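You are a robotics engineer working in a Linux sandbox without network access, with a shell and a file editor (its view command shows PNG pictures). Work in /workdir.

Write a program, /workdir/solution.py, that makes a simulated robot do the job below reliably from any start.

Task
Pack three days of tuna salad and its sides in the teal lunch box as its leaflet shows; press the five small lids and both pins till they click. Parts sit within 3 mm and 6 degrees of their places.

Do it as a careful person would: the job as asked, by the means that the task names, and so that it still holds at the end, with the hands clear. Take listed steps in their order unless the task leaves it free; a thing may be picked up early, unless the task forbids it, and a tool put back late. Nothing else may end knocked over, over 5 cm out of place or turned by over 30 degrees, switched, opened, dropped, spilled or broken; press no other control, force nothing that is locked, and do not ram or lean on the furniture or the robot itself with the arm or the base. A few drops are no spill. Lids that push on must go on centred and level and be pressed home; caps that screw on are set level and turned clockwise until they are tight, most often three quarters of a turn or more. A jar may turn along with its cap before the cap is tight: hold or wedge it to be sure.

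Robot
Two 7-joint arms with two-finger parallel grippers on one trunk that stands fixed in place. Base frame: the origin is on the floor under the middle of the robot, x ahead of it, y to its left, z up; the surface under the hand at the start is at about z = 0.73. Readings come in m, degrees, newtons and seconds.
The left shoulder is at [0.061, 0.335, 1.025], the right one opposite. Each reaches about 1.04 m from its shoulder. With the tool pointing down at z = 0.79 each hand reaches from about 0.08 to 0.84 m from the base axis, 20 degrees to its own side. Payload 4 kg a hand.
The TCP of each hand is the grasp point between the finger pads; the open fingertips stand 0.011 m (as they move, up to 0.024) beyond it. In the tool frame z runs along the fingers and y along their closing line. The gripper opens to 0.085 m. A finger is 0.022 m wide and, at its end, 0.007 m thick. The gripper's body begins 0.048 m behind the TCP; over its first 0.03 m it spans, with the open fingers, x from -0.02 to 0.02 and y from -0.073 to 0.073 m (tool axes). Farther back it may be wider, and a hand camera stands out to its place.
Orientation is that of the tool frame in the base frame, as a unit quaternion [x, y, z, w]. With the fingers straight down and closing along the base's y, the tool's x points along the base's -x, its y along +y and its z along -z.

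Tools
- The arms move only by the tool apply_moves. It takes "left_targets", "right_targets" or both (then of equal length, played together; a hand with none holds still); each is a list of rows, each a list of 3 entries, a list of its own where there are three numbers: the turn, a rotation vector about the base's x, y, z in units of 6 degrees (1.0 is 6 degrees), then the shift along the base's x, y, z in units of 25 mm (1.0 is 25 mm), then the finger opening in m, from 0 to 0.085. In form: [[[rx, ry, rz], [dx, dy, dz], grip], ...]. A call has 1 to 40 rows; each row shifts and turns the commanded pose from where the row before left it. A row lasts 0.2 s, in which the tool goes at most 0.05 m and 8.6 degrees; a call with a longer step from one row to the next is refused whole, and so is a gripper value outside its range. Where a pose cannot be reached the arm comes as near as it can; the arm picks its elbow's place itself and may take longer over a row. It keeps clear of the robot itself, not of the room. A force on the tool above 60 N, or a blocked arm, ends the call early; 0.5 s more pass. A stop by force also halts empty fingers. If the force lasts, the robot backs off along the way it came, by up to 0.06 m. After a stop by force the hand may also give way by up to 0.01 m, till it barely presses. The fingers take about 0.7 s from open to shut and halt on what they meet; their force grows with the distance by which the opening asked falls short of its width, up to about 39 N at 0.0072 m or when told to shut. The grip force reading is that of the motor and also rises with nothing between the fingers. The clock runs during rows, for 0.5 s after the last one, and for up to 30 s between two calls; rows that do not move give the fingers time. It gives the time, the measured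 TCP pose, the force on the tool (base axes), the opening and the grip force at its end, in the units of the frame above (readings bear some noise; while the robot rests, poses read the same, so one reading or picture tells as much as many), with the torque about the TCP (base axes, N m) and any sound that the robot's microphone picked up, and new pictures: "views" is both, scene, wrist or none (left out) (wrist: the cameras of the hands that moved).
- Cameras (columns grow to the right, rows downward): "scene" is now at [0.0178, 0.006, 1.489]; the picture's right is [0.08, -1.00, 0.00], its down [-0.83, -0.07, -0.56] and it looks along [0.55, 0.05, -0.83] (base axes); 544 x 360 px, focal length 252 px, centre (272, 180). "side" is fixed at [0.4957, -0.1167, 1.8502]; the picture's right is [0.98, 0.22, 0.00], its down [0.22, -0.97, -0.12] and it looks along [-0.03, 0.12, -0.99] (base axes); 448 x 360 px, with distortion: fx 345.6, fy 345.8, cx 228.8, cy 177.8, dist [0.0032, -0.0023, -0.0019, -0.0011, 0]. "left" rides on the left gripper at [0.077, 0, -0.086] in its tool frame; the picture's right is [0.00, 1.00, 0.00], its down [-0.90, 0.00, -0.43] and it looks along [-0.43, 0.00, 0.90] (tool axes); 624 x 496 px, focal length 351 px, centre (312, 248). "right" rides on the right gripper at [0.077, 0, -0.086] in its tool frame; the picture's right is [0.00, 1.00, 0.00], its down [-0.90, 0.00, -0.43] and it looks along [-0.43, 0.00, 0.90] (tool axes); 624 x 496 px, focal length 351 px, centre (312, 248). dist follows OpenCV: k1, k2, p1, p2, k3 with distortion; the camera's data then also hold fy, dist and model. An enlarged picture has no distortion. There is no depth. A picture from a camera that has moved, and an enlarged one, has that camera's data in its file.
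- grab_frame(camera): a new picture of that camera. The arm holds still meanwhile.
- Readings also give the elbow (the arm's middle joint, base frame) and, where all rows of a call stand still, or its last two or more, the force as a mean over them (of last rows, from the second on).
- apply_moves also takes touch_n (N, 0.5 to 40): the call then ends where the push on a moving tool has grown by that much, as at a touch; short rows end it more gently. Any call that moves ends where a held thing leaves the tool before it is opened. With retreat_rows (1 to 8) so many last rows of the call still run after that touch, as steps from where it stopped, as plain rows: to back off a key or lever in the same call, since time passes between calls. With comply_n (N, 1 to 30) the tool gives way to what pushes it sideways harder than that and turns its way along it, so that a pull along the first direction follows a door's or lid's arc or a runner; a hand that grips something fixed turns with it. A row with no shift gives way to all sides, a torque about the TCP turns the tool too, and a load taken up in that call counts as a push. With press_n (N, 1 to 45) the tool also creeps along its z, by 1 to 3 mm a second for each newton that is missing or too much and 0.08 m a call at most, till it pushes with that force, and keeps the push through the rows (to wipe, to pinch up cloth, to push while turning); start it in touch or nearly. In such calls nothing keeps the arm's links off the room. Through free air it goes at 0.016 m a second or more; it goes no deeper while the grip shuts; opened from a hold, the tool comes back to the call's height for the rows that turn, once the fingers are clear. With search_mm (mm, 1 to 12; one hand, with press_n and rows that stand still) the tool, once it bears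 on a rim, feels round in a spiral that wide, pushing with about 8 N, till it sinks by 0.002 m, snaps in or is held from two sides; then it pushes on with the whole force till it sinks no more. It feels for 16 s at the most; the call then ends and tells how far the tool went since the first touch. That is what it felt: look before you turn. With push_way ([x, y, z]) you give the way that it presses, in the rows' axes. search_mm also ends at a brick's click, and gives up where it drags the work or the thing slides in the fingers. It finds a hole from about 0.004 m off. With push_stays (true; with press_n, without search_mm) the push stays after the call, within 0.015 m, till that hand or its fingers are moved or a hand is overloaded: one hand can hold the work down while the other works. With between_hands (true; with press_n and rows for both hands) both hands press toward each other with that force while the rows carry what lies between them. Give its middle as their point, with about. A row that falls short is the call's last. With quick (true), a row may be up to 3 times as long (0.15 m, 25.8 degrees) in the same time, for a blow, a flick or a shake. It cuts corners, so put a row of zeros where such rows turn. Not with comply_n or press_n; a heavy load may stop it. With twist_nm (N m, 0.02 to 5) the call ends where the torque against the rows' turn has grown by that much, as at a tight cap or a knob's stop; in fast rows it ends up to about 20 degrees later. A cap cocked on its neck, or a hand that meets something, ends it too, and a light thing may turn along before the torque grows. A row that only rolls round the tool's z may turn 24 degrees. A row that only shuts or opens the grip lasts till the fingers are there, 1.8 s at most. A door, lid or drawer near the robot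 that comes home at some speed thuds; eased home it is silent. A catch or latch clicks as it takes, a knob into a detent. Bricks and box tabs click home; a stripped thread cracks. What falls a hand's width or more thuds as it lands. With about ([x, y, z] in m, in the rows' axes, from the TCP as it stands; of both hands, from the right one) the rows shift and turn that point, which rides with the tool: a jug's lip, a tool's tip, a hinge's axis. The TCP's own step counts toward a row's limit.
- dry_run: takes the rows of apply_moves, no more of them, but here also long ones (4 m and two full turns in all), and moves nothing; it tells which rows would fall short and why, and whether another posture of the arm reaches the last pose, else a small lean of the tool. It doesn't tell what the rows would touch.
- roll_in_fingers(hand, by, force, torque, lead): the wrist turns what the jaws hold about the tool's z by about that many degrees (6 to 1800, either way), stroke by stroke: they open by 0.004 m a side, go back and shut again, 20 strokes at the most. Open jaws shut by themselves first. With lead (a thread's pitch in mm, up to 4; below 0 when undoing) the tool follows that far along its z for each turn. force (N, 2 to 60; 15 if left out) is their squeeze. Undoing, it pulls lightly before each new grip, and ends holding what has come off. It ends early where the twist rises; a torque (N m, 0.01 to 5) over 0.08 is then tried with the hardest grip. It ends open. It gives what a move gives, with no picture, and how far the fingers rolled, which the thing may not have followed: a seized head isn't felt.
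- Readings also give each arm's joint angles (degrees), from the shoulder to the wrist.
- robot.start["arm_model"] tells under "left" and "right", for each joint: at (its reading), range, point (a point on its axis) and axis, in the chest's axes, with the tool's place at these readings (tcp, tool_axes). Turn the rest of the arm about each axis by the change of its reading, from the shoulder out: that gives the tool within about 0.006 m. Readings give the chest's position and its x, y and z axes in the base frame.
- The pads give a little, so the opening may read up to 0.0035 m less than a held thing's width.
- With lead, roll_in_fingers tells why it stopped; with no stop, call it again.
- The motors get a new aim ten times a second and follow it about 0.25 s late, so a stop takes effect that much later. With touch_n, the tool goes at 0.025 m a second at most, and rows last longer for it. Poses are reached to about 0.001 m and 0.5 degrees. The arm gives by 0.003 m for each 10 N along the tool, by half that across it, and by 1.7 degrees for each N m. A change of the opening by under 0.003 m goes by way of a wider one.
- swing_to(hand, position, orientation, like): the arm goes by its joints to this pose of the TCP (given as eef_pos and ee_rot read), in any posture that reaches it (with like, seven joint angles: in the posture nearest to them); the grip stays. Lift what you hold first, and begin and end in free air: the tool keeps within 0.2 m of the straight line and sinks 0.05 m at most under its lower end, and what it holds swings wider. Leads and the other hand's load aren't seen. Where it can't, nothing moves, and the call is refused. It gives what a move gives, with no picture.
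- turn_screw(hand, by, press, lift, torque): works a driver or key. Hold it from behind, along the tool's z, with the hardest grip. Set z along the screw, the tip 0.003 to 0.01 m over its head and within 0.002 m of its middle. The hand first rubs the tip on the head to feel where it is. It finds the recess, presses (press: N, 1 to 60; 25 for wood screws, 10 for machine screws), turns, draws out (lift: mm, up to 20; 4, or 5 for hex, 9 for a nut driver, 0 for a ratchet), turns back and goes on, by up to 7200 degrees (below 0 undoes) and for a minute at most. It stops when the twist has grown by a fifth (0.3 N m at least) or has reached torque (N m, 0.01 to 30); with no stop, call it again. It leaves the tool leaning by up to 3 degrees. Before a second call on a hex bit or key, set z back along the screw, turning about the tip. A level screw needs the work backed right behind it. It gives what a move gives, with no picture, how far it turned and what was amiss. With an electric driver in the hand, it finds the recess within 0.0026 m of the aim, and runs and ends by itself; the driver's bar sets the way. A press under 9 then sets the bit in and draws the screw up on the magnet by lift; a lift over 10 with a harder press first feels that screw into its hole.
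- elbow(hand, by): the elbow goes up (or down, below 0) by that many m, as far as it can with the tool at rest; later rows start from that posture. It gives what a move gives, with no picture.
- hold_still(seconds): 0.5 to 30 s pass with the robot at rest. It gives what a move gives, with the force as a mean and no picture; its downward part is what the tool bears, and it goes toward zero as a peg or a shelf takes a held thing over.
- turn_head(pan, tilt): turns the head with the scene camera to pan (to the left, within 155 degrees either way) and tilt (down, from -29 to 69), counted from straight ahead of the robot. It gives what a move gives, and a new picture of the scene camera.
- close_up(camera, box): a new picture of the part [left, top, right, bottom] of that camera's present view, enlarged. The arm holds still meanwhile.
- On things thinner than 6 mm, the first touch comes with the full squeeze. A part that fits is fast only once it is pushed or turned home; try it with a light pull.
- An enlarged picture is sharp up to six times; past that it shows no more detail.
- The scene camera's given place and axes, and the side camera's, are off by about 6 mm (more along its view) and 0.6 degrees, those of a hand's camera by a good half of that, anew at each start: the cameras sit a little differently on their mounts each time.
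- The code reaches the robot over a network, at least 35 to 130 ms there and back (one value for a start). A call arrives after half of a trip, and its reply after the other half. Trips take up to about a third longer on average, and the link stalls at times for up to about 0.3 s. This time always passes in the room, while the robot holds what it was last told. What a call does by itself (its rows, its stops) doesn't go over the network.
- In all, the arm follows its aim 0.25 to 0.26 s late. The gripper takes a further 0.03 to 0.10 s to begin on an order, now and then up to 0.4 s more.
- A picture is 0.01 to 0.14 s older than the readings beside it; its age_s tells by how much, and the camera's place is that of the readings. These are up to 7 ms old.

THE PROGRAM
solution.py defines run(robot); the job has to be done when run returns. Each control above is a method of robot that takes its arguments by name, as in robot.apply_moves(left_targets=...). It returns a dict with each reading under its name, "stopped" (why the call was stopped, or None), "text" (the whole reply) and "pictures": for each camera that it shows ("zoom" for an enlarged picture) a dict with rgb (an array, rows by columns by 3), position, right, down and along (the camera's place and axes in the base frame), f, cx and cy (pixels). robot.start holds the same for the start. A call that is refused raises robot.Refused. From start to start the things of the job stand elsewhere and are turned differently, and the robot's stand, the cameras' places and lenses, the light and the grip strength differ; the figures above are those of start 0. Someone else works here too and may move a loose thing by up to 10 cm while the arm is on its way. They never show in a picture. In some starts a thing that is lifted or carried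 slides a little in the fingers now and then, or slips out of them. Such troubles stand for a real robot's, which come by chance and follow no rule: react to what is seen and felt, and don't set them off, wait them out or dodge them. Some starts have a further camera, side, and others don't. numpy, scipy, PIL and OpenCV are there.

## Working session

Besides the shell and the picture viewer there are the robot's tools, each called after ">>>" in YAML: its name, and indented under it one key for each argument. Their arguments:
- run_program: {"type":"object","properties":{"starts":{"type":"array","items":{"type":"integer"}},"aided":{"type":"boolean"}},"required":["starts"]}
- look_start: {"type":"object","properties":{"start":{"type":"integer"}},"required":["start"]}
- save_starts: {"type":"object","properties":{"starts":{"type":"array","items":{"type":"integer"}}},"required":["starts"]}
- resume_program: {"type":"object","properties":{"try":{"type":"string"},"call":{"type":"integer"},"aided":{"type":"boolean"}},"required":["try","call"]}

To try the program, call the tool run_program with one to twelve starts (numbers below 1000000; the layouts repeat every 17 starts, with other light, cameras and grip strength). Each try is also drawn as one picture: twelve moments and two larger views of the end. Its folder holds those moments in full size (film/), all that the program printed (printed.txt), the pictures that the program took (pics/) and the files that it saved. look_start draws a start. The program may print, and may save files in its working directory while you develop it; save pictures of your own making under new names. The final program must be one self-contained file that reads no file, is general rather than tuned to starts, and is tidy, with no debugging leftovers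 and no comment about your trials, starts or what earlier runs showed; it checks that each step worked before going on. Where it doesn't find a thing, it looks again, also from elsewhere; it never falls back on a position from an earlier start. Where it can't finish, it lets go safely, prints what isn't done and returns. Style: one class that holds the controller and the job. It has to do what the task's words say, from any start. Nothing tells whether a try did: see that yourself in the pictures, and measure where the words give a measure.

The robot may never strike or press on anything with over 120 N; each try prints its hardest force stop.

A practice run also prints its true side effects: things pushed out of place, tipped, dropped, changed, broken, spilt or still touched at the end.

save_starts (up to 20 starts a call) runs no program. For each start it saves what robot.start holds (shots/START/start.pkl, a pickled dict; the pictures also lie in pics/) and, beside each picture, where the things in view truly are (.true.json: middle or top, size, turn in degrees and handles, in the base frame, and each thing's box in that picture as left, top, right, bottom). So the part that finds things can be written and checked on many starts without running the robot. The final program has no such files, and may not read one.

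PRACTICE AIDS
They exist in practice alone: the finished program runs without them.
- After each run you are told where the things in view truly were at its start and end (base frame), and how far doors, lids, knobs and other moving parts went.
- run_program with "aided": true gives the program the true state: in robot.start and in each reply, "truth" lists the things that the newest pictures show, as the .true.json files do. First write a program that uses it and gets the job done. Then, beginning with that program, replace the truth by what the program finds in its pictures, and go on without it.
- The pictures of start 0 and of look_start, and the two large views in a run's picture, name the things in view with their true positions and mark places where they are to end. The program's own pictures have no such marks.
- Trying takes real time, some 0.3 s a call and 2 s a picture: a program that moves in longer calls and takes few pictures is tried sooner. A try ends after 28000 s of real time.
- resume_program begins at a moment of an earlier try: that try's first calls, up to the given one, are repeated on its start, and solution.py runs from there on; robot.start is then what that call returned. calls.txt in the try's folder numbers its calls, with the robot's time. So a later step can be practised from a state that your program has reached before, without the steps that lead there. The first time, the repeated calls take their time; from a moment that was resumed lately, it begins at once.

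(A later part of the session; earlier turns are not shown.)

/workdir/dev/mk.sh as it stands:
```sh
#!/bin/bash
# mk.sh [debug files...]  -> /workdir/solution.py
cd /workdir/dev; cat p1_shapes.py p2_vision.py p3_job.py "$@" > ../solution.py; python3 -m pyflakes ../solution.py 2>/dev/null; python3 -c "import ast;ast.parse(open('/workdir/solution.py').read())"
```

```bash
cd /workdir; sed -n 270,530p dev/p3_job.py; cat dev/lg; cat dev/show.py
```

```text
        before, pads = view.tool @ thing.hold, view.tool @ frame((0, 0, fingertip(view.opening) - 0.003))

        def fit(sag, pitch, spread):
            guess = pads @ frame(axes=turn("y", pitch)) @ inv(pads) @ raised(before, -sag * MM)
            pose, sure = fit_edges([view], thing.shape.edges, guess, spread, view.tool)
            return pose, sure - 0.002 * abs(sag) - 0.002 * abs(pitch)

        fits = [fit(sag, 0, (2, 0.3, 2, 1, 3, 0.5)) for sag in (0, 5, 10, -5)]
        if max(sure for _, sure in fits) < 0.55:
            fits += [fit(sag, pitch, (4, 1, 4, 5, 6, 2)) for sag in (0, 7) for pitch in range(-45, 46, 15)]
        pose, sure = max(fits, key=lambda fit: fit[1])
        thing.hold, thing.firm = inv(view.tool) @ pose, sure > 0.45
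        thing.pose = self.tool() @ thing.hold
        return misfit(thing.shape, pose, before)

    # ---- planning

    def bodies(self, but):
        return np.vstack([np.zeros((0, 3)), *(solid(thing) for thing in self.things if thing.known and thing is not but)])

    def holds(self, thing, pose, grips):
        """For each hand and grip, the price of holding the thing at this pose, and its best turn about its own axis."""
        shape, floor = thing.shape, carry(pose, thing.shape.body)[:, 2].min()
        around = grid_over(pose[:3, 3], 0.16, 0.008)
        hard = np.vstack([self.bodies(thing), cell_places(around, np.ones(around.size, bool), floor)])
        soft = np.vstack([self.clutter, cell_places(self.grid, self.board > 0, self.floors[1])[::3]])
        hard, soft = (points[(norm(points[:, :2] - pose[:2, 3], axis=1) < 0.15 + shape.grip_at)
                             & (points[:, 2] >= floor + spare)] for points, spare in ((hard, 0), (soft, 0.003)))
        blocks = hand_blocks(shape.width, shape.width + 0.006)
        prices, poses = np.full((len(HANDS), len(grips)), np.inf), {}
        for yaw in range(0, 360, 9 if shape.round else 360):
            turned = pose @ frame(axes=turn("z", yaw))
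            for index, grip in enumerate(grips):
                tool = turned @ grip
                lean = 180 - tilt(tool)
                if lean > 63 or abs(tool[2, 1]) > 0.5:
                    continue
                gap, soft_gap = clearance(tool, blocks, hard), clearance(tool, blocks, soft)
                price = (lean / 60 + abs(tool[2, 1]) + 3 * max(0, 1 - gap / 0.006) ** 2 + 10 * (gap < 0)
                         + min(3, max(0, 1 - soft_gap / 0.006) ** 2))
                for row, hand in enumerate(HANDS):
                    effort = max(strain(hand, tool), strain(hand, tool @ frame((0, 0, -0.045))))
                    failures = sum(other == hand and np.all(np.less(apart(tool, failed), (0.06, 20)))
                                   for other, failed in self.shunned)
                    total = price + 0.3 * effort + 3 * effort ** 4 + failures
                    if effort < 1 and total < prices[row, index]:
                        prices[row, index], poses[row, index] = total, turned
        return SimpleNamespace(prices=prices, poses=poses)

    def free_places(self, thing):
        """Roomy places on the board, in reach of both arms, where the thing can be set down in between."""
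        free = self.board.copy()
        for other in self.things:
            if other is not thing:
                paint(free, self.grid, solid(other), 0)
        free[tuple(np.int32((self.clutter[:, :2] - self.grid.corner) / self.grid.cell).T)] = 0
        room = cv2.distanceTransform(free, cv2.DIST_L2, 5) * self.grid.cell - thing.shape.radius
        places, room = cell_places(self.grid, room > 0.006, self.floors[1]), room[room > 0.006]
        far = np.max([norm((places - shoulder)[:, :2], axis=1) for shoulder in SHOULDERS.values()], axis=0)
        chosen = []
        for place in places[np.argsort(np.maximum(far - 0.66, 0) / 3 - np.minimum(room, 0.03) + 0.01 * far)]:
            if len(chosen) < 4 and all(norm(place - other) > 0.05 for other in chosen):
                chosen.append(place)
        return chosen

    def plan(self, thing, goal):
        """The first leg of the cheapest way to the goal: straight there, or by way of a free place for a new grip."""
        shape, holder = thing.shape, next((hand for hand in HANDS if self.load[hand]), None)
        lying = bool(shape.rolls and tilt(thing.pose) > 45)
        grips = grips_on(shape, lying) + ([inv(thing.hold)] if holder else [])
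        start, end = (self.holds(thing, pose, grips) for pose in (thing.pose, facing_like(goal, thing.pose)))
        if holder:
            start.prices[:] = np.inf
            start.prices[HANDS.index(holder), -1] = 0
            end.prices[:, -1] += 5 * (not thing.firm)
        ends = [(0, end)]

        def cheapest(node):
            return min(((rest + np.min(node.prices + other.prices), other) for rest, other in ends), key=lambda way: way[0])

        for legs in (1, 2):
            if cheapest(start)[0] < start.prices.min() + end.prices.min() + legs:
                break
            places = self.free_places(thing)
            if legs == 1:
                rests = [frame(place, turn("z", yaw)) for place in places if shape.stands
                         for yaw in range(0, 360, 360 if shape.round else 90)]
            else:
                rests = [laid_down(shape, place, yaw) for place in places[:2] if lying for yaw in range(0, 360, 45)]
            nodes = [self.holds(thing, rest, grips) for rest in rests]
            ends += [(1 + cheapest(node)[0], node) for node in nodes]
        price, node = cheapest(start)
        if not np.isfinite(price):
            raise LookupError(f"there is no way to grip the {thing.name}")
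        choice = np.unravel_index(np.argmin(start.prices + node.prices), node.prices.shape)
        return SimpleNamespace(hand=HANDS[choice[0]], grip=grips[choice[1]], start=start.poses.get(choice),
                               end=node.poses[choice], final=node is end)

    # ---- handling

    def opening_at(self, thing, tool):
        """How wide the fingers open around a thing: by half of the room that is behind them, within bounds."""
        room = clearance(tool, hand_blocks(thing.shape.width, thing.shape.width), self.bodies(thing))
        return thing.shape.width + np.clip(room, 0.004, 0.009)

    def back_off(self, thing):
        self.move(within_reach(self.hand, self.tool() @ frame((0, 0, -thing.shape.depth - 0.025))), still=2)

    def pick(self, thing, grip):
        shape = thing.shape
        opening = self.opening[self.hand] = self.opening_at(thing, thing.pose @ grip)
        self.travel(thing.pose @ grip @ frame((0, 0, -shape.depth - 0.025)))
        self.confirm(thing, [self.look()])
        tool = thing.pose @ grip
        if not self.creep([tool @ frame((0, 0, -shape.depth - 0.003)), tool], pace=0.004):
            self.grip(0.0)
            if abs(self.width() - shape.width) < (0.003 if shape.width > 0.01 else 0.0015):
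                x, _, z = (inv(tool) @ self.tool())[:3, 3]
                thing.hold, thing.home = frame((-x, 0, -z)) @ inv(grip), thing.pose
                self.load[self.hand], thing.firm, thing.clicked = thing, True, False
                return
            self.grip(opening)
        self.back_off(thing)
        self.fail(tool, f"the fingers didn't get hold of the {thing.name}")

    def release(self, thing):
        self.load[self.hand] = None
        self.grip(self.opening_at(thing, self.tool()))
        self.back_off(thing)

    def hover(self, thing, goal, rise):
        """Carries the thing to above the goal and measures how it sits in the fingers there."""
        self.travel(raised(goal @ inv(thing.hold), rise))
        view, firm = self.look(), thing.firm
        if np.any(np.greater(self.check_hold(thing, view), (0.012, 10))) and thing.firm or firm > thing.firm:
            raise RuntimeError(f"the {thing.name} has slid in the fingers")
        return view

    def set_down(self, thing, goal):
        """Puts the thing on the board, to be gripped anew."""
        self.hover(thing, goal, 0.03)
        tool = goal @ inv(thing.hold)
        self.creep([raised(tool, 0.012), raised(tool, -0.005)], pace=0.002)
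        if thing.firm and abs(thing.pose[2, 3] - goal[2, 3]) > 0.006:
            self.fail(tool, f"the {thing.name} didn't come to rest on the board")
        self.release(thing)
        self.confirm(thing, [self.look()])

    def lower(self, thing, goal, step):
        """Lowers the thing into its seat and presses it home; tells whether it got there."""
        tool = goal @ inv(thing.hold)
        self.creep([raised(tool, height) for height in (step.entry + 0.01, step.entry + 0.003, -0.004)], pace=0.002)
        left = thing.pose[2, 3] - goal[2, 3]
        if step.push and left < step.entry - 0.002 and (not thing.clicked if thing.shape.clicks else left > 0.0015):
            self.move(raised(self.tool(), -0.004 - 0.0008 * step.push), pace=0.002, touch_n=step.push)
            left = thing.pose[2, 3] - goal[2, 3]
        return thing.clicked if thing.shape.clicks else left < 0.0025

    def seat(self, thing, goal, base, step):
        """Puts the thing into its place on the base, which is measured once more from above it."""
        top, place = self.top(), inv(base.pose) @ goal
        rise = max(step.entry, solid(top)[:, 2].max() - goal[2, 3] if top.shape.hollow else 0) + 0.02
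        view = self.hover(thing, goal, rise)
        for x, y in FEELS:
            if not thing.shape.large:
                self.confirm(top, [view])
            if base.shape.round:
                self.refit(base, [view])
            goal = frame((x * MM, y * MM, 0)) @ base.pose @ place
            if self.lower(thing, goal, step):
                self.release(thing)
                if thing.clicked:
                    thing.pose = goal
                elif thing.shape.large:
                    self.inspect(thing)
                else:
                    view = self.look()
                    self.refit(top, [view])
                    self.confirm(thing, [view])
                return
            self.move(raised(self.tool(), goal[2, 3] + rise - thing.pose[2, 3]), pace=0.01, still=2)
            view = self.look()
            self.check_hold(thing, view)
        self.fail(goal @ inv(thing.hold), f"the {thing.name} doesn't go into its place")

    def is_packed(self, thing, base, step):
        """Whether a thing has clicked home or is seen in its place; a near miss gets a second look."""
        if any(self.load.values()) or thing.shape.clicks:
            return thing.clicked and not any(self.load.values())
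        off = np.divide(misfit(thing.shape, thing.pose, base.pose @ step.seat), (0.0028, 4)).max()
        if 1 < off < 2 and not thing.shape.large:
            self.inspect(thing, self.top())
            off = np.divide(misfit(thing.shape, thing.pose, base.pose @ step.seat), (0.0028, 4)).max()
        return off <= 1

    def pack(self, step):
        """Does one step of the leaflet, and tries again after a setback."""
        loose = [thing for thing in self.things if thing.name == step.name and thing not in self.stack]
        thing = max(loose, key=lambda thing: thing.pose[1, 3])
        base = next(thing for thing in self.stack if thing.name == step.on and not thing.covered)
        for _ in range(TRIES):
            try:
                self.find_lost()
                if self.is_packed(thing, base, step):
                    thing.pose, base.covered = facing_like(thing.pose, base.pose @ step.seat), base.shape.round
                    self.stack.append(thing)
                    return
                in_hand = any(self.load.values())
                if thing.shape.large and not in_hand:
                    self.inspect(self.top())
                leg = self.plan(thing, base.pose @ step.seat)
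                self.use(leg.hand)
                if not in_hand:
                    thing.pose = leg.start
                    self.pick(thing, leg.grip)
                if leg.final:
                    self.seat(thing, leg.end, base, step)
                else:
                    self.set_down(thing, leg.end)
            except (RuntimeError, self.robot.Refused) as setback:
                print(f"Trying again: {setback}.")
        raise LookupError(f"the {step.name} couldn't be put in its place")

    def finish(self):
        """Puts back what is still held and takes the hands clear."""
        for hand in HANDS:
            thing = self.load[hand]
            if thing:
                self.use(hand)
                tool = thing.home @ inv(thing.hold)
                self.travel(raised(tool, 0.04))
                self.move(raised(tool, -0.005), touch_n=TOUCH)
                self.release(thing)
        self.park()

    def run(self):
        done = 0
        try:
            self.map_table()
            for step in STEPS:
                self.pack(step)
                done += 1
            print("The lunch box is packed and pinned shut.")
        except (LookupError, RuntimeError, self.robot.Refused) as trouble:
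            print(f"Stopped: {trouble}. Not done: {', '.join(step.name for step in STEPS[done:])}.")
        try:
            self.finish()
        except (RuntimeError, self.robot.Refused) as trouble:
            print(f"The hands aren't clear: {trouble}.")


def run(robot):
    LunchPacker(robot).run()
#!/bin/bash
f=$1/trace.txt; [ -f $f ] || f=$1/printed.txt
sed -e 's/the force on the tool changed by as much as was asked.*| F/TOUCH F/' -e 's/hand out of reach, approached as far as the arm can/OOR/' -e 's/stopped in //' -e 's/heard None | //' $f | cut -c1-${W:-170}
# show.py RUN idx... : crops of logged fits (yellow: after)
from tt import *
def views(e):
    V=[]
    for d in e['views']:
        v=SimpleNamespace(**d); v.rgb=cv2.imdecode(d['jpg'],1)[:,:,::-1].copy(); v.image=v.rgb*np.float32(d['gain']); v.clear=cv2.imdecode(d['clear'],0); v.maps={}; V.append(v)
    return V
_c={}
def log(run):
    if run not in _c: _c[run]=pickle.load(open(f'/workdir/runs/{run}/log.pkl','rb'))
    return _c[run]
if __name__=='__main__':
    ims=[];L=[]; size=300; cols=4
    for a in sys.argv[1:]:
        if 'start' in a: run=a; continue
        if a[0]=='s': size=int(a[1:]); cols=1200//size; continue
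        e=log(run)[int(a.rstrip('f'))]
        for v in views(e):
            ims.append(cv2.resize(v.rgb,(size,size*496//624),interpolation=cv2.INTER_AREA) if a[-1]=='f' else crop(v,KINDS[e['name']],e['after'],size)); L.append(run[-3:]+' #'+a+' '+e['tag'])
    data.sheet(ims,'/tmp/a.png',cols,1,L)
```

```bash
cd /workdir; dev/mk.sh debug.py; wc -l solution.py
```

```text
1277 solution.py
```

>>> run_program:
  starts: [0,1,2,4,8,9,13]
  aided: true

```text
start 0: the program ran to its end; ended at 272 s after 149 calls; force stops 0; side effects: none; picture: runs/018_start0/film.png
truly, at the start (base frame, m): teal lunch box middle [0.602, 0.095, 0.771], turned -90.0 degrees; ice pack middle [0.488, 0.12, 0.764], turned -90.0 degrees; tuna salad tub middle [0.652, -0.09, 0.762], turned -90.0 degrees; tuna salad tub middle [0.609, -0.354, 0.75], turned 131.0 degrees; tuna salad tub middle [0.738, -0.285, 0.75], turned -152.0 degrees; green upper tier middle [0.624, 0.37, 0.765], turned -90.0 degrees; tier divider middle [0.39, 0.125, 0.765], turned 0.0 degrees; tier divider middle [0.43, 0.125, 0.765], turned 0.0 degrees; mayonnaise pot middle [0.583, -0.08, 0.759], turned 84.0 degrees; mustard pot middle [0.377, -0.252, 0.759], turned 72.0 degrees; diced celery pot middle [0.66, -0.179, 0.759], turned -86.0 degrees; diced onion pot middle [0.38, -0.361, 0.747], turned 52.0 degrees; cracker stack middle [0.432, -0.005, 0.761], turned -90.0 degrees; lunch box lid middle [0.452, 0.37, 0.758], turned -90.0 degrees; salad tub lid middle [0.735, -0.16, 0.741], turned -5.0 degrees; salad tub lid middle [0.56, -0.178, 0.747], turned -90.0 degrees
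truly, at the end (base frame, m): teal lunch box middle [0.602, 0.095, 0.771], turned -90.0 degrees; ice pack middle [0.496, 0.1, 0.754], turned -88.0 degrees; tuna salad tub middle [0.652, -0.09, 0.762], turned -90.0 degrees; tuna salad tub middle [0.609, -0.354, 0.75], turned 131.0 degrees; tuna salad tub middle [0.738, -0.285, 0.75], turned -152.0 degrees; green upper tier middle [0.624, 0.37, 0.765], turned -90.0 degrees; tier divider middle [0.39, 0.125, 0.765], turned 0.0 degrees; tier divider middle [0.43, 0.126, 0.765], turned 0.0 degrees; mayonnaise pot middle [0.583, -0.08, 0.759], turned 84.0 degrees; mustard pot middle [0.377, -0.252, 0.759], turned 72.0 degrees; diced celery pot middle [0.66, -0.179, 0.759], turned -86.0 degrees; diced onion pot middle [0.38, -0.361, 0.747], turned 52.0 degrees; cracker stack middle [0.432, -0.005, 0.761], turned -90.0 degrees; lunch box lid middle [0.452, 0.37, 0.758], turned -90.0 degrees; salad tub lid middle [0.735, -0.16, 0.741], turned -5.0 degrees; salad tub lid middle [0.56, -0.178, 0.747], turned -90.0 degrees
Trying again: the ice pack slipped out of the fingers.
Trying again: the fingers didn't get hold of the ice pack.
Trying again: the ice pack isn't where it was.
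Stopped: can't find the ice pack. Not done: ice pack, tub, tub, tub, orange lid, orange lid, orange lid, tier, mustard, mayonnaise, red lid, red lid, onion, celery, divid

start 1: the program ran to its end; ended at 776 s after 362 calls; force stops 0; side effects: none; picture: runs/018_start1/film.png
truly, at the start (base frame, m): teal lunch box middle [0.552, 0.195, 0.771], turned -90.0 degrees; ice pack middle [0.438, 0.22, 0.764], turned -90.0 degrees; tuna salad tub middle [0.536, -0.271, 0.75], turned 12.0 degrees; tuna salad tub middle [0.686, -0.066, 0.756], turned 2.0 degrees; tuna salad tub middle [0.507, -0.158, 0.762], turned -83.0 degrees; green upper tier middle [0.574, 0.47, 0.765], turned -90.0 degrees; tier divider middle [0.34, 0.225, 0.765], turned 0.0 degrees; tier divider middle [0.38, 0.225, 0.765], turned 0.0 degrees; mayonnaise pot middle [0.431, -0.133, 0.759], turned 138.0 degrees; mustard pot middle [0.317, -0.231, 0.747], turned -8.0 degrees; diced celery pot middle [0.682, -0.155, 0.747], turned -60.0 degrees; diced onion pot middle [0.42, -0.049, 0.759], turned 141.0 degrees; cracker stack middle [0.382, 0.095, 0.761], turned -90.0 degrees; lunch box lid middle [0.402, 0.47, 0.758], turned -90.0 degrees; salad tub lid middle [0.419, -0.292, 0.735], turned 90.0 degrees; salad tub lid middle [0.573, 0.002, 0.747], turned 103.0 degrees
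truly, at the end (base frame, m): teal lunch box middle [0.552, 0.195, 0.771], turned -90.0 degrees; ice pack middle [0.59, 0.194, 0.769], turned -90.0 degrees; tuna salad tub middle [0.528, 0.133, 0.767], turned -169.0 degrees; tuna salad tub middle [0.528, 0.257, 0.767], turned 111.0 degrees; tuna salad tub middle [0.528, 0.194, 0.767], turned -12.0 degrees; green upper tier middle [0.553, 0.195, 0.817], turned -90.0 degrees; tier divider middle [0.552, 0.228, 0.819], turned -90.0 degrees; tier divider middle [0.553, 0.162, 0.819], turned -90.0 degrees; mayonnaise pot middle [0.583, 0.262, 0.817], turned 59.0 degrees; mustard pot middle [0.521, 0.261, 0.817], turned -179.0 degrees; diced celery pot middle [0.584, 0.129, 0.817], turned -60.0 degrees; diced onion pot middle [0.522, 0.129, 0.817], turned -166.0 degrees; cracker stack middle [0.554, 0.193, 0.819], turned -90.0 degrees; lunch box lid middle [0.553, 0.195, 0.851], turned -90.0 degrees; salad tub lid middle [0.528, 0.133, 0.787], turned 126.0 degrees; salad tub lid middle [0.528, 0.257, 0.787], turned 148.0 degrees
Trying again: the ice pack isn't where it was.
Trying again: the mayonnaise slipped out of the fingers.
The lunch box is packed and pinned shut.

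start 2: the program ran to its end; ended at 813 s after 398 calls; force stops 0; side effects: none; picture: runs/018_start2/film.png
truly, at the start (base frame, m): teal lunch box middle [0.602, 0.095, 0.771], turned -90.0 degrees; ice pack middle [0.488, 0.12, 0.764], turned -90.0 degrees; tuna salad tub middle [0.628, -0.087, 0.762], turned -102.0 degrees; tuna salad tub middle [0.652, -0.178, 0.762], turned -90.0 degrees; tuna salad tub middle [0.652, -0.266, 0.762], turned -90.0 degrees; green upper tier middle [0.633, 0.434, 0.765], turned 91.0 degrees; tier divider middle [0.39, 0.125, 0.765], turned 0.0 degrees; tier divider middle [0.43, 0.125, 0.765], turned 0.0 degrees; mayonnaise pot middle [0.593, -0.378, 0.747], turned 56.0 degrees; mustard pot middle [0.473, -0.094, 0.759], turned -116.0 degrees; diced celery pot middle [0.491, -0.364, 0.747], turned 172.0 degrees; diced onion pot middle [0.729, -0.324, 0.747], turned 87.0 degrees; cracker stack middle [0.461, 0.24, 0.761], turned -70.0 degrees; lunch box lid middle [0.454, 0.428, 0.758], turned -96.0 degrees; salad tub lid middle [0.732, -0.241, 0.742], turned -111.0 degrees; salad tub lid middle [0.56, -0.178, 0.747], turned -90.0 degrees
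truly, at the end (base frame, m): teal lunch box middle [0.602, 0.095, 0.771], turned -90.0 degrees; ice pack middle [0.639, 0.096, 0.769], turned -90.0 degrees; tuna salad tub middle [0.577, 0.157, 0.767], turned 34.0 degrees; tuna salad tub middle [0.577, 0.095, 0.767], turned 9.0 degrees; tuna salad tub middle [0.578, 0.032, 0.767], turned 27.0 degrees; green upper tier middle [0.601, 0.095, 0.817], turned 90.0 degrees; tier divider middle [0.602, 0.062, 0.819], turned 90.0 degrees; tier divider middle [0.601, 0.127, 0.819], turned -90.0 degrees; mayonnaise pot middle [0.632, 0.16, 0.817], turned 174.0 degrees; mustard pot middle [0.57, 0.161, 0.817], turned 46.0 degrees; diced celery pot middle [0.633, 0.028, 0.817], turned 18.0 degrees; diced onion pot middle [0.57, 0.029, 0.817], turned 96.0 degrees; cracker stack middle [0.601, 0.093, 0.819], turned -90.0 degrees; lunch box lid middle [0.601, 0.094, 0.851], turned -90.0 degrees; salad tub lid middle [0.577, 0.095, 0.787], turned -66.0 degrees; salad tub lid middle [0.577, 0.157, 0.787], turned 54.0 degrees
Trying again: the mayonnaise isn't where it was.
Trying again: the divider isn't where it was.
The lunch box is packed and pinned shut.

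start 4: the program ran to its end; ended at 785 s after 366 calls; force stops 0; side effects: none; picture: runs/018_start4/film.png
truly, at the start (base frame, m): teal lunch box middle [0.652, 0.095, 0.771], turned -90.0 degrees; ice pack middle [0.538, 0.12, 0.764], turned -90.0 degrees; tuna salad tub middle [0.792, -0.233, 0.75], turned -109.0 degrees; tuna salad tub middle [0.699, -0.148, 0.762], turned 31.0 degrees; tuna salad tub middle [0.592, -0.379, 0.75], turned 117.0 degrees; green upper tier middle [0.669, 0.459, 0.765], turned 92.0 degrees; tier divider middle [0.44, 0.125, 0.765], turned 0.0 degrees; tier divider middle [0.48, 0.125, 0.765], turned 0.0 degrees; mayonnaise pot middle [0.675, -0.077, 0.759], turned -78.0 degrees; mustard pot middle [0.748, -0.359, 0.747], turned -6.0 degrees; diced celery pot middle [0.467, -0.334, 0.747], turned 147.0 degrees; diced onion pot middle [0.68, -0.251, 0.759], turned -27.0 degrees; cracker stack middle [0.482, -0.005, 0.761], turned -90.0 degrees; lunch box lid middle [0.48, 0.415, 0.758], turned -78.0 degrees; salad tub lid middle [0.581, -0.084, 0.747], turned -29.0 degrees; salad tub lid middle [0.61, -0.178, 0.747], turned -90.0 degrees
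truly, at the end (base frame, m): teal lunch box middle [0.653, 0.095, 0.771], turned -90.0 degrees; ice pack middle [0.69, 0.095, 0.769], turned -90.0 degrees; tuna salad tub middle [0.629, 0.095, 0.767], turned -72.0 degrees; tuna salad tub middle [0.629, 0.157, 0.767], turned 61.0 degrees; tuna salad tub middle [0.629, 0.031, 0.767], turned -117.0 degrees; green upper tier middle [0.653, 0.095, 0.817], turned 90.0 degrees; tier divider middle [0.654, 0.063, 0.819], turned 90.0 degrees; tier divider middle [0.653, 0.128, 0.819], turned -90.0 degrees; mayonnaise pot middle [0.685, 0.161, 0.817], turned 39.0 degrees; mustard pot middle [0.622, 0.162, 0.817], turned 137.0 degrees; diced celery pot middle [0.684, 0.029, 0.817], turned 148.0 degrees; diced onion pot middle [0.622, 0.03, 0.817], turned -27.0 degrees; cracker stack middle [0.654, 0.096, 0.819], turned -90.0 degrees; lunch box lid middle [0.654, 0.095, 0.851], turned -90.0 degrees; salad tub lid middle [0.629, 0.157, 0.787], turned 124.0 degrees; salad tub lid middle [0.629, 0.095, 0.787], turned -45.0 degrees
Trying again: the tub isn't where it was.
The lunch box is packed and pinned shut.

start 8: the program ran to its end; ended at 1208 s after 629 calls; force stops 0; side effects: none; picture: runs/018_start8/film.png
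truly, at the start (base frame, m): teal lunch box middle [0.679, 0.128, 0.771], turned -87.0 degrees; ice pack middle [0.527, 0.132, 0.764], turned -90.0 degrees; tuna salad tub middle [0.721, -0.097, 0.762], turned -172.0 degrees; tuna salad tub middle [0.522, -0.371, 0.75], turned 156.0 degrees; tuna salad tub middle [0.775, -0.18, 0.756], turned -50.0 degrees; green upper tier middle [0.661, 0.383, 0.765], turned -90.0 degrees; tier divider middle [0.429, 0.136, 0.765], turned 0.0 degrees; tier divider middle [0.469, 0.137, 0.765], turned 0.0 degrees; mayonnaise pot middle [0.526, -0.075, 0.759], turned 127.0 degrees; mustard pot middle [0.435, -0.364, 0.747], turned 93.0 degrees; diced celery pot middle [0.708, -0.349, 0.746], turned -178.0 degrees; diced onion pot middle [0.643, -0.24, 0.759], turned -1.0 degrees; cracker stack middle [0.471, 0.007, 0.761], turned -90.0 degrees; lunch box lid middle [0.489, 0.382, 0.758], turned -90.0 degrees; salad tub lid middle [0.6, -0.078, 0.747], turned -90.0 degrees; salad tub lid middle [0.6, -0.166, 0.747], turned -90.0 degrees
truly, at the end (base frame, m): teal lunch box middle [0.679, 0.128, 0.771], turned -87.0 degrees; ice pack middle [0.717, 0.13, 0.769], turned -87.0 degrees; tuna salad tub middle [0.652, 0.19, 0.767], turned 173.0 degrees; tuna salad tub middle [0.658, 0.064, 0.767], turned 14.0 degrees; tuna salad tub middle [0.656, 0.126, 0.767], turned -27.0 degrees; green upper tier middle [0.68, 0.128, 0.817], turned -87.0 degrees; tier divider middle [0.682, 0.095, 0.819], turned -87.0 degrees; tier divider middle [0.676, 0.166, 0.839], turned -92.0 degrees; mayonnaise pot middle [0.707, 0.195, 0.817], turned -69.0 degrees; mustard pot middle [0.645, 0.192, 0.817], turned 58.0 degrees; diced celery pot middle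 [0.714, 0.063, 0.817], turned -138.0 degrees; diced onion pot middle [0.652, 0.061, 0.817], turned -169.0 degrees; cracker stack middle [0.68, 0.128, 0.819], turned -87.0 degrees; lunch box lid middle [0.601, -0.15, 0.758], turned 2.0 degrees; salad tub lid middle [0.652, 0.19, 0.787], turned -42.0 degrees; salad tub lid middle [0.656, 0.126, 0.787], turned -158.0 degrees
Trying again: the box lid doesn't go into its place.
Trying again: the box lid doesn't go into its place.
Trying again: the box lid doesn't go into its place.
Trying again: the box lid doesn't go into its place.
Stopped: there is no way to grip the box lid. Not done: box lid, pin, pin.

start 9: the program ran to its end; ended at 907 s after 428 calls; force stops 0; side effects: none; picture: runs/018_start9/film.png
truly, at the start (base frame, m): teal lunch box middle [0.602, 0.195, 0.771], turned -90.0 degrees; ice pack middle [0.488, 0.22, 0.764], turned -90.0 degrees; tuna salad tub middle [0.625, -0.253, 0.75], turned 179.0 degrees; tuna salad tub middle [0.704, -0.089, 0.762], turned 135.0 degrees; tuna salad tub middle [0.652, -0.166, 0.762], turned -90.0 degrees; green upper tier middle [0.624, 0.47, 0.765], turned -90.0 degrees; tier divider middle [0.39, 0.225, 0.765], turned 0.0 degrees; tier divider middle [0.43, 0.225, 0.765], turned 0.0 degrees; mayonnaise pot middle [0.482, 0.023, 0.759], turned -90.0 degrees; mustard pot middle [0.733, -0.222, 0.747], turned -32.0 degrees; diced celery pot middle [0.405, -0.255, 0.747], turned 143.0 degrees; diced onion pot middle [0.588, -0.07, 0.759], turned -76.0 degrees; cracker stack middle [0.432, 0.095, 0.761], turned -90.0 degrees; lunch box lid middle [0.452, 0.47, 0.758], turned -90.0 degrees; salad tub lid middle [0.56, 0.01, 0.747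], turned -90.0 degrees; salad tub lid middle [0.512, -0.277, 0.735], turned 158.0 degrees
truly, at the end (base frame, m): teal lunch box middle [0.602, 0.195, 0.771], turned -90.0 degrees; ice pack middle [0.64, 0.194, 0.769], turned -90.0 degrees; tuna salad tub middle [0.579, 0.133, 0.767], turned 179.0 degrees; tuna salad tub middle [0.578, 0.257, 0.767], turned -179.0 degrees; tuna salad tub middle [0.578, 0.195, 0.767], turned -14.0 degrees; green upper tier middle [0.603, 0.195, 0.817], turned -90.0 degrees; tier divider middle [0.603, 0.161, 0.819], turned -90.0 degrees; tier divider middle [0.603, 0.227, 0.819], turned 90.0 degrees; mayonnaise pot middle [0.634, 0.26, 0.817], turned -9.0 degrees; mustard pot middle [0.572, 0.26, 0.817], turned 49.0 degrees; diced celery pot middle [0.634, 0.129, 0.817], turned 154.0 degrees; diced onion pot middle [0.572, 0.129, 0.817], turned -30.0 degrees; cracker stack middle [0.603, 0.195, 0.819], turned -90.0 degrees; lunch box lid middle [0.603, 0.194, 0.851], turned -90.0 degrees; salad tub lid middle [0.578, 0.257, 0.787], turned -45.0 degrees; salad tub lid middle [0.579, 0.133, 0.787], turned -152.0 degrees
Trying again: the orange lid isn't where it was.
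Trying again: the left arm falls short.
Trying again: the fingers didn't get hold of the celery.
Trying again: the fingers didn't get hold of the celery.
Trying again: the divider slipped out of the fingers.
The lunch box is packed and pinned shut.

start 13: the program ran to its end; ended at 1445 s after 808 calls; force stops 0; side effects: none; picture: runs/018_start13/film.png
truly, at the start (base frame, m): teal lunch box middle [0.551, 0.294, 0.771], turned -90.0 degrees; ice pack middle [0.437, 0.318, 0.764], turned -90.0 degrees; tuna salad tub middle [0.69, 0.008, 0.75], turned -2.0 degrees; tuna salad tub middle [0.566, 0.041, 0.762], turned 111.0 degrees; tuna salad tub middle [0.689, -0.067, 0.75], turned 7.0 degrees; green upper tier middle [0.572, 0.569, 0.765], turned -90.0 degrees; tier divider middle [0.339, 0.322, 0.765], turned 0.0 degrees; tier divider middle [0.379, 0.323, 0.765], turned 0.0 degrees; mayonnaise pot middle [0.486, 0.096, 0.759], turned 75.0 degrees; mustard pot middle [0.425, 0.089, 0.759], turned -64.0 degrees; diced celery pot middle [0.583, -0.096, 0.759], turned 44.0 degrees; diced onion pot middle [0.387, -0.164, 0.747], turned -156.0 degrees; cracker stack middle [0.382, 0.193, 0.761], turned -90.0 degrees; lunch box lid middle [0.377, 0.575, 0.758], turned -83.0 degrees; salad tub lid middle [0.428, -0.019, 0.747], turned 1.0 degrees; salad tub lid middle [0.316, -0.087, 0.745], turned -79.0 degrees
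truly, at the end (base frame, m): teal lunch box middle [0.557, 0.294, 0.771], turned -90.0 degrees; ice pack middle [0.595, 0.294, 0.769], turned -90.0 degrees; tuna salad tub middle [0.533, 0.293, 0.767], turned 124.0 degrees; tuna salad tub middle [0.533, 0.356, 0.767], turned 154.0 degrees; tuna salad tub middle [0.534, 0.231, 0.767], turned 133.0 degrees; green upper tier middle [0.557, 0.294, 0.817], turned -90.0 degrees; tier divider middle [0.339, 0.322, 0.765], turned 0.0 degrees; tier divider middle [0.574, 0.325, 0.842], turned 92.0 degrees; mayonnaise pot middle [0.588, 0.36, 0.817], turned -135.0 degrees; mustard pot middle [0.526, 0.36, 0.817], turned 83.0 degrees; diced celery pot middle [0.588, 0.228, 0.817], turned 101.0 degrees; diced onion pot middle [0.527, 0.228, 0.817], turned -84.0 degrees; cracker stack middle [0.382, 0.193, 0.761], turned -90.0 degrees; lunch box lid middle [0.377, 0.575, 0.758], turned -83.0 degrees; salad tub lid middle [0.533, 0.356, 0.787], turned 164.0 degrees; salad tub lid middle [0.534, 0.231, 0.787], turned -11.0 degrees
Trying again: the tub slipped out of the fingers.
Trying again: the fingers didn't get hold of the tier.
Trying again: the tier isn't where it was.
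Trying again: the divider doesn't go into its place.
Trying again: the divider doesn't go into its place.
Trying again: the divider doesn't go into its place.
Stopped: the divider couldn't be put in its place. Not done: divider, divider, crackers, box lid, pin, pin.
```

View /workdir/runs/018_start4/film.png

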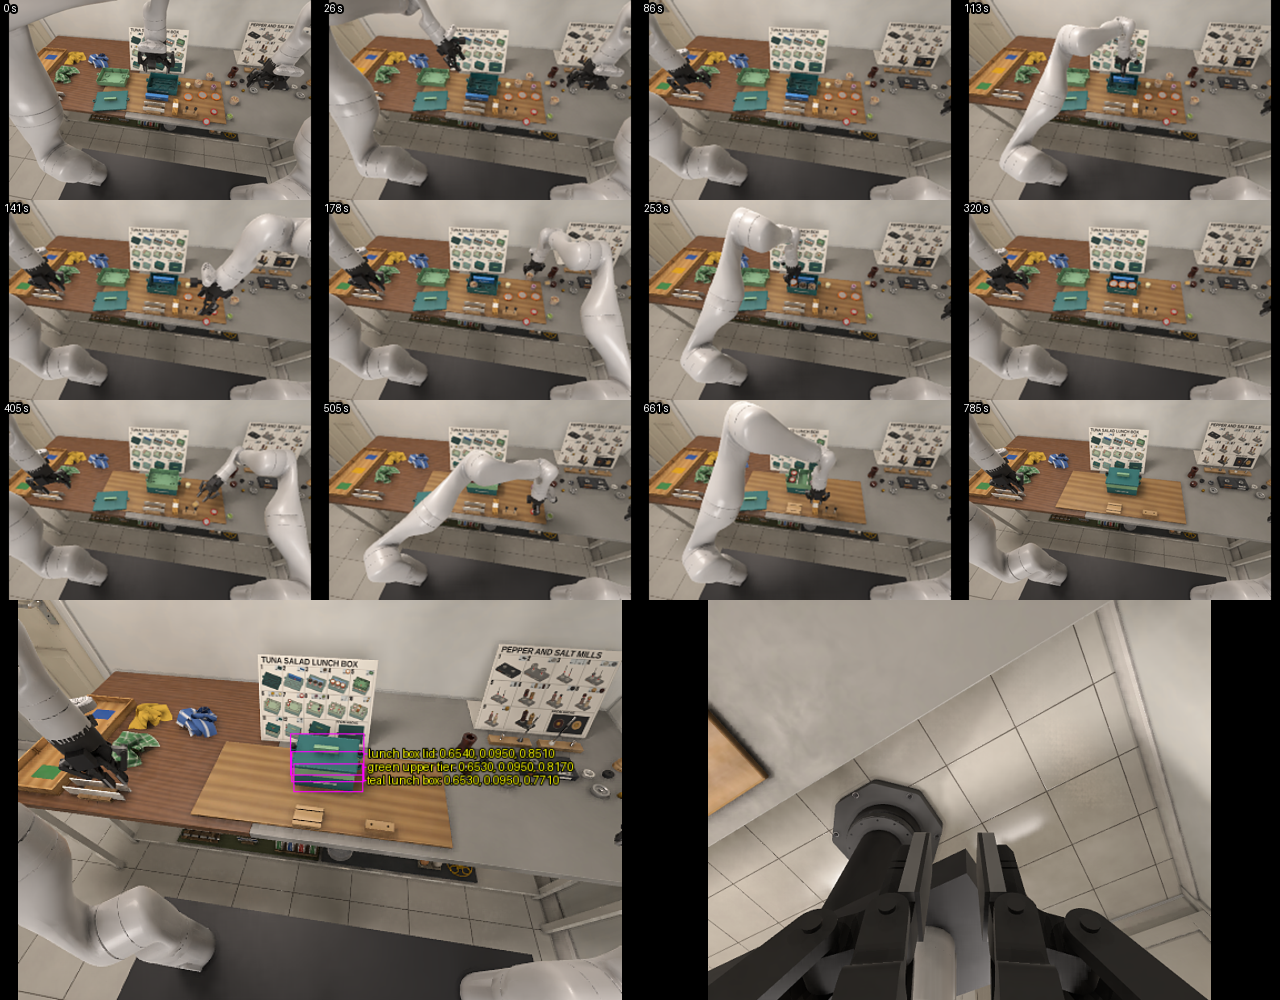

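```bash
cd /workdir; W=190 dev/lg runs/018_start0; ls runs/018_start0 runs/018_start0/film
```

```text
#0 identify 134s ice pack [0.487, 0.12, 0.742] t2; orange lid [0.733, -0.16, 0.736] t13; orange lid [0.512, -0.338, 0.736] t13; box [0.602, 0.095, 0.742] t0; tier [0.624, 0.37, 0.742] t0; bo
mapped 48.9 7717 (np.float64(0.73), np.float64(0.742))
STEP ice pack t=49 call 33
  plan ice pack left [0.488, 0.123, 0.792] h-90 l10 -> [0.639, 0.098, 0.797] h-90 l10 FINAL (0.2s) t=49
   #2 refit ice pack sure 0.90 like 0.99 d [0.1, -0.2, -0.3] tilt 1.8 err [-0.4, 0.4, -0.1]
    width 0.0237 38.7
    carry at 0.958
      call 40 row 8 (left hand): the held thing left the tool; the commanded pose is now the measured one | F [-0.7, 1.2, -1.1]
   SHORT travel 136.9mm 1.6deg left [0.639, 0.098, 0.869] h-90 l10 at [0.536, 0.114, 0.957] h-90 l11 strain 0.11 [7.4, 33.0, -17.9, 80.8, -0.8, 64.9, 67.7] w 0.0
!! Trying again: the ice pack slipped out of the fingers.
#3 identify 3s ice pack [0.464, 0.126, 0.732] t7
  plan ice pack right [0.458, 0.12, 0.78] h92 l21 -> [0.639, 0.09, 0.796] h90 l20 FINAL (0.2s) t=117
   #4 refit ice pack sure 0.51 like 0.71 d [-2.8, -0.3, -0.1] tilt 7.1 err [-9.9, 0.5, -7.9]
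   #5 refit ice pack sure 0.53 like 0.70 d [-0.0, 0.1, -0.1] tilt 7.3 err [-10.0, 0.7, -8.0]
      call 61 row 6 (right hand): TOUCH F [0.3, -0.4, 1.3]
!! Trying again: the fingers didn't get hold of the ice pack.
  plan ice pack left [0.454, 0.126, 0.781] h-89 l7 -> [0.639, 0.095, 0.797] h-90 l0 FINAL (0.1s) t=132
   #6 refit ice pack sure 0.13 like -0.01 d [6.6, 0.4, 0.0] tilt 7.1 
!! Trying again: the ice pack isn't where it was.
#7 identify 2s ice pack MISSING
#8 identify 3s ice pack MISSING
#9 identify 4s ice pack MISSING
!! Stopped: can't find the ice pack. Not done: ice pack, tub, tub, tub, orange lid, orange lid, orange lid, tier, mustard, mayonnaise, red lid, red lid, onion, celery, divider, divider, crac
END t=272 pictures 68 cpu 82
runs/018_start0:
calls.txt
film
film.png
log.pkl
pics
printed.txt
solution.py
trace.txt

runs/018_start0/film:
00_0s.png
01_13s.png
02_35s.png
03_47s.png
04_95s.png
05_106s.png
06_131s.png
07_151s.png
08_184s.png
09_205s.png
10_248s.png
11_272s.png
```

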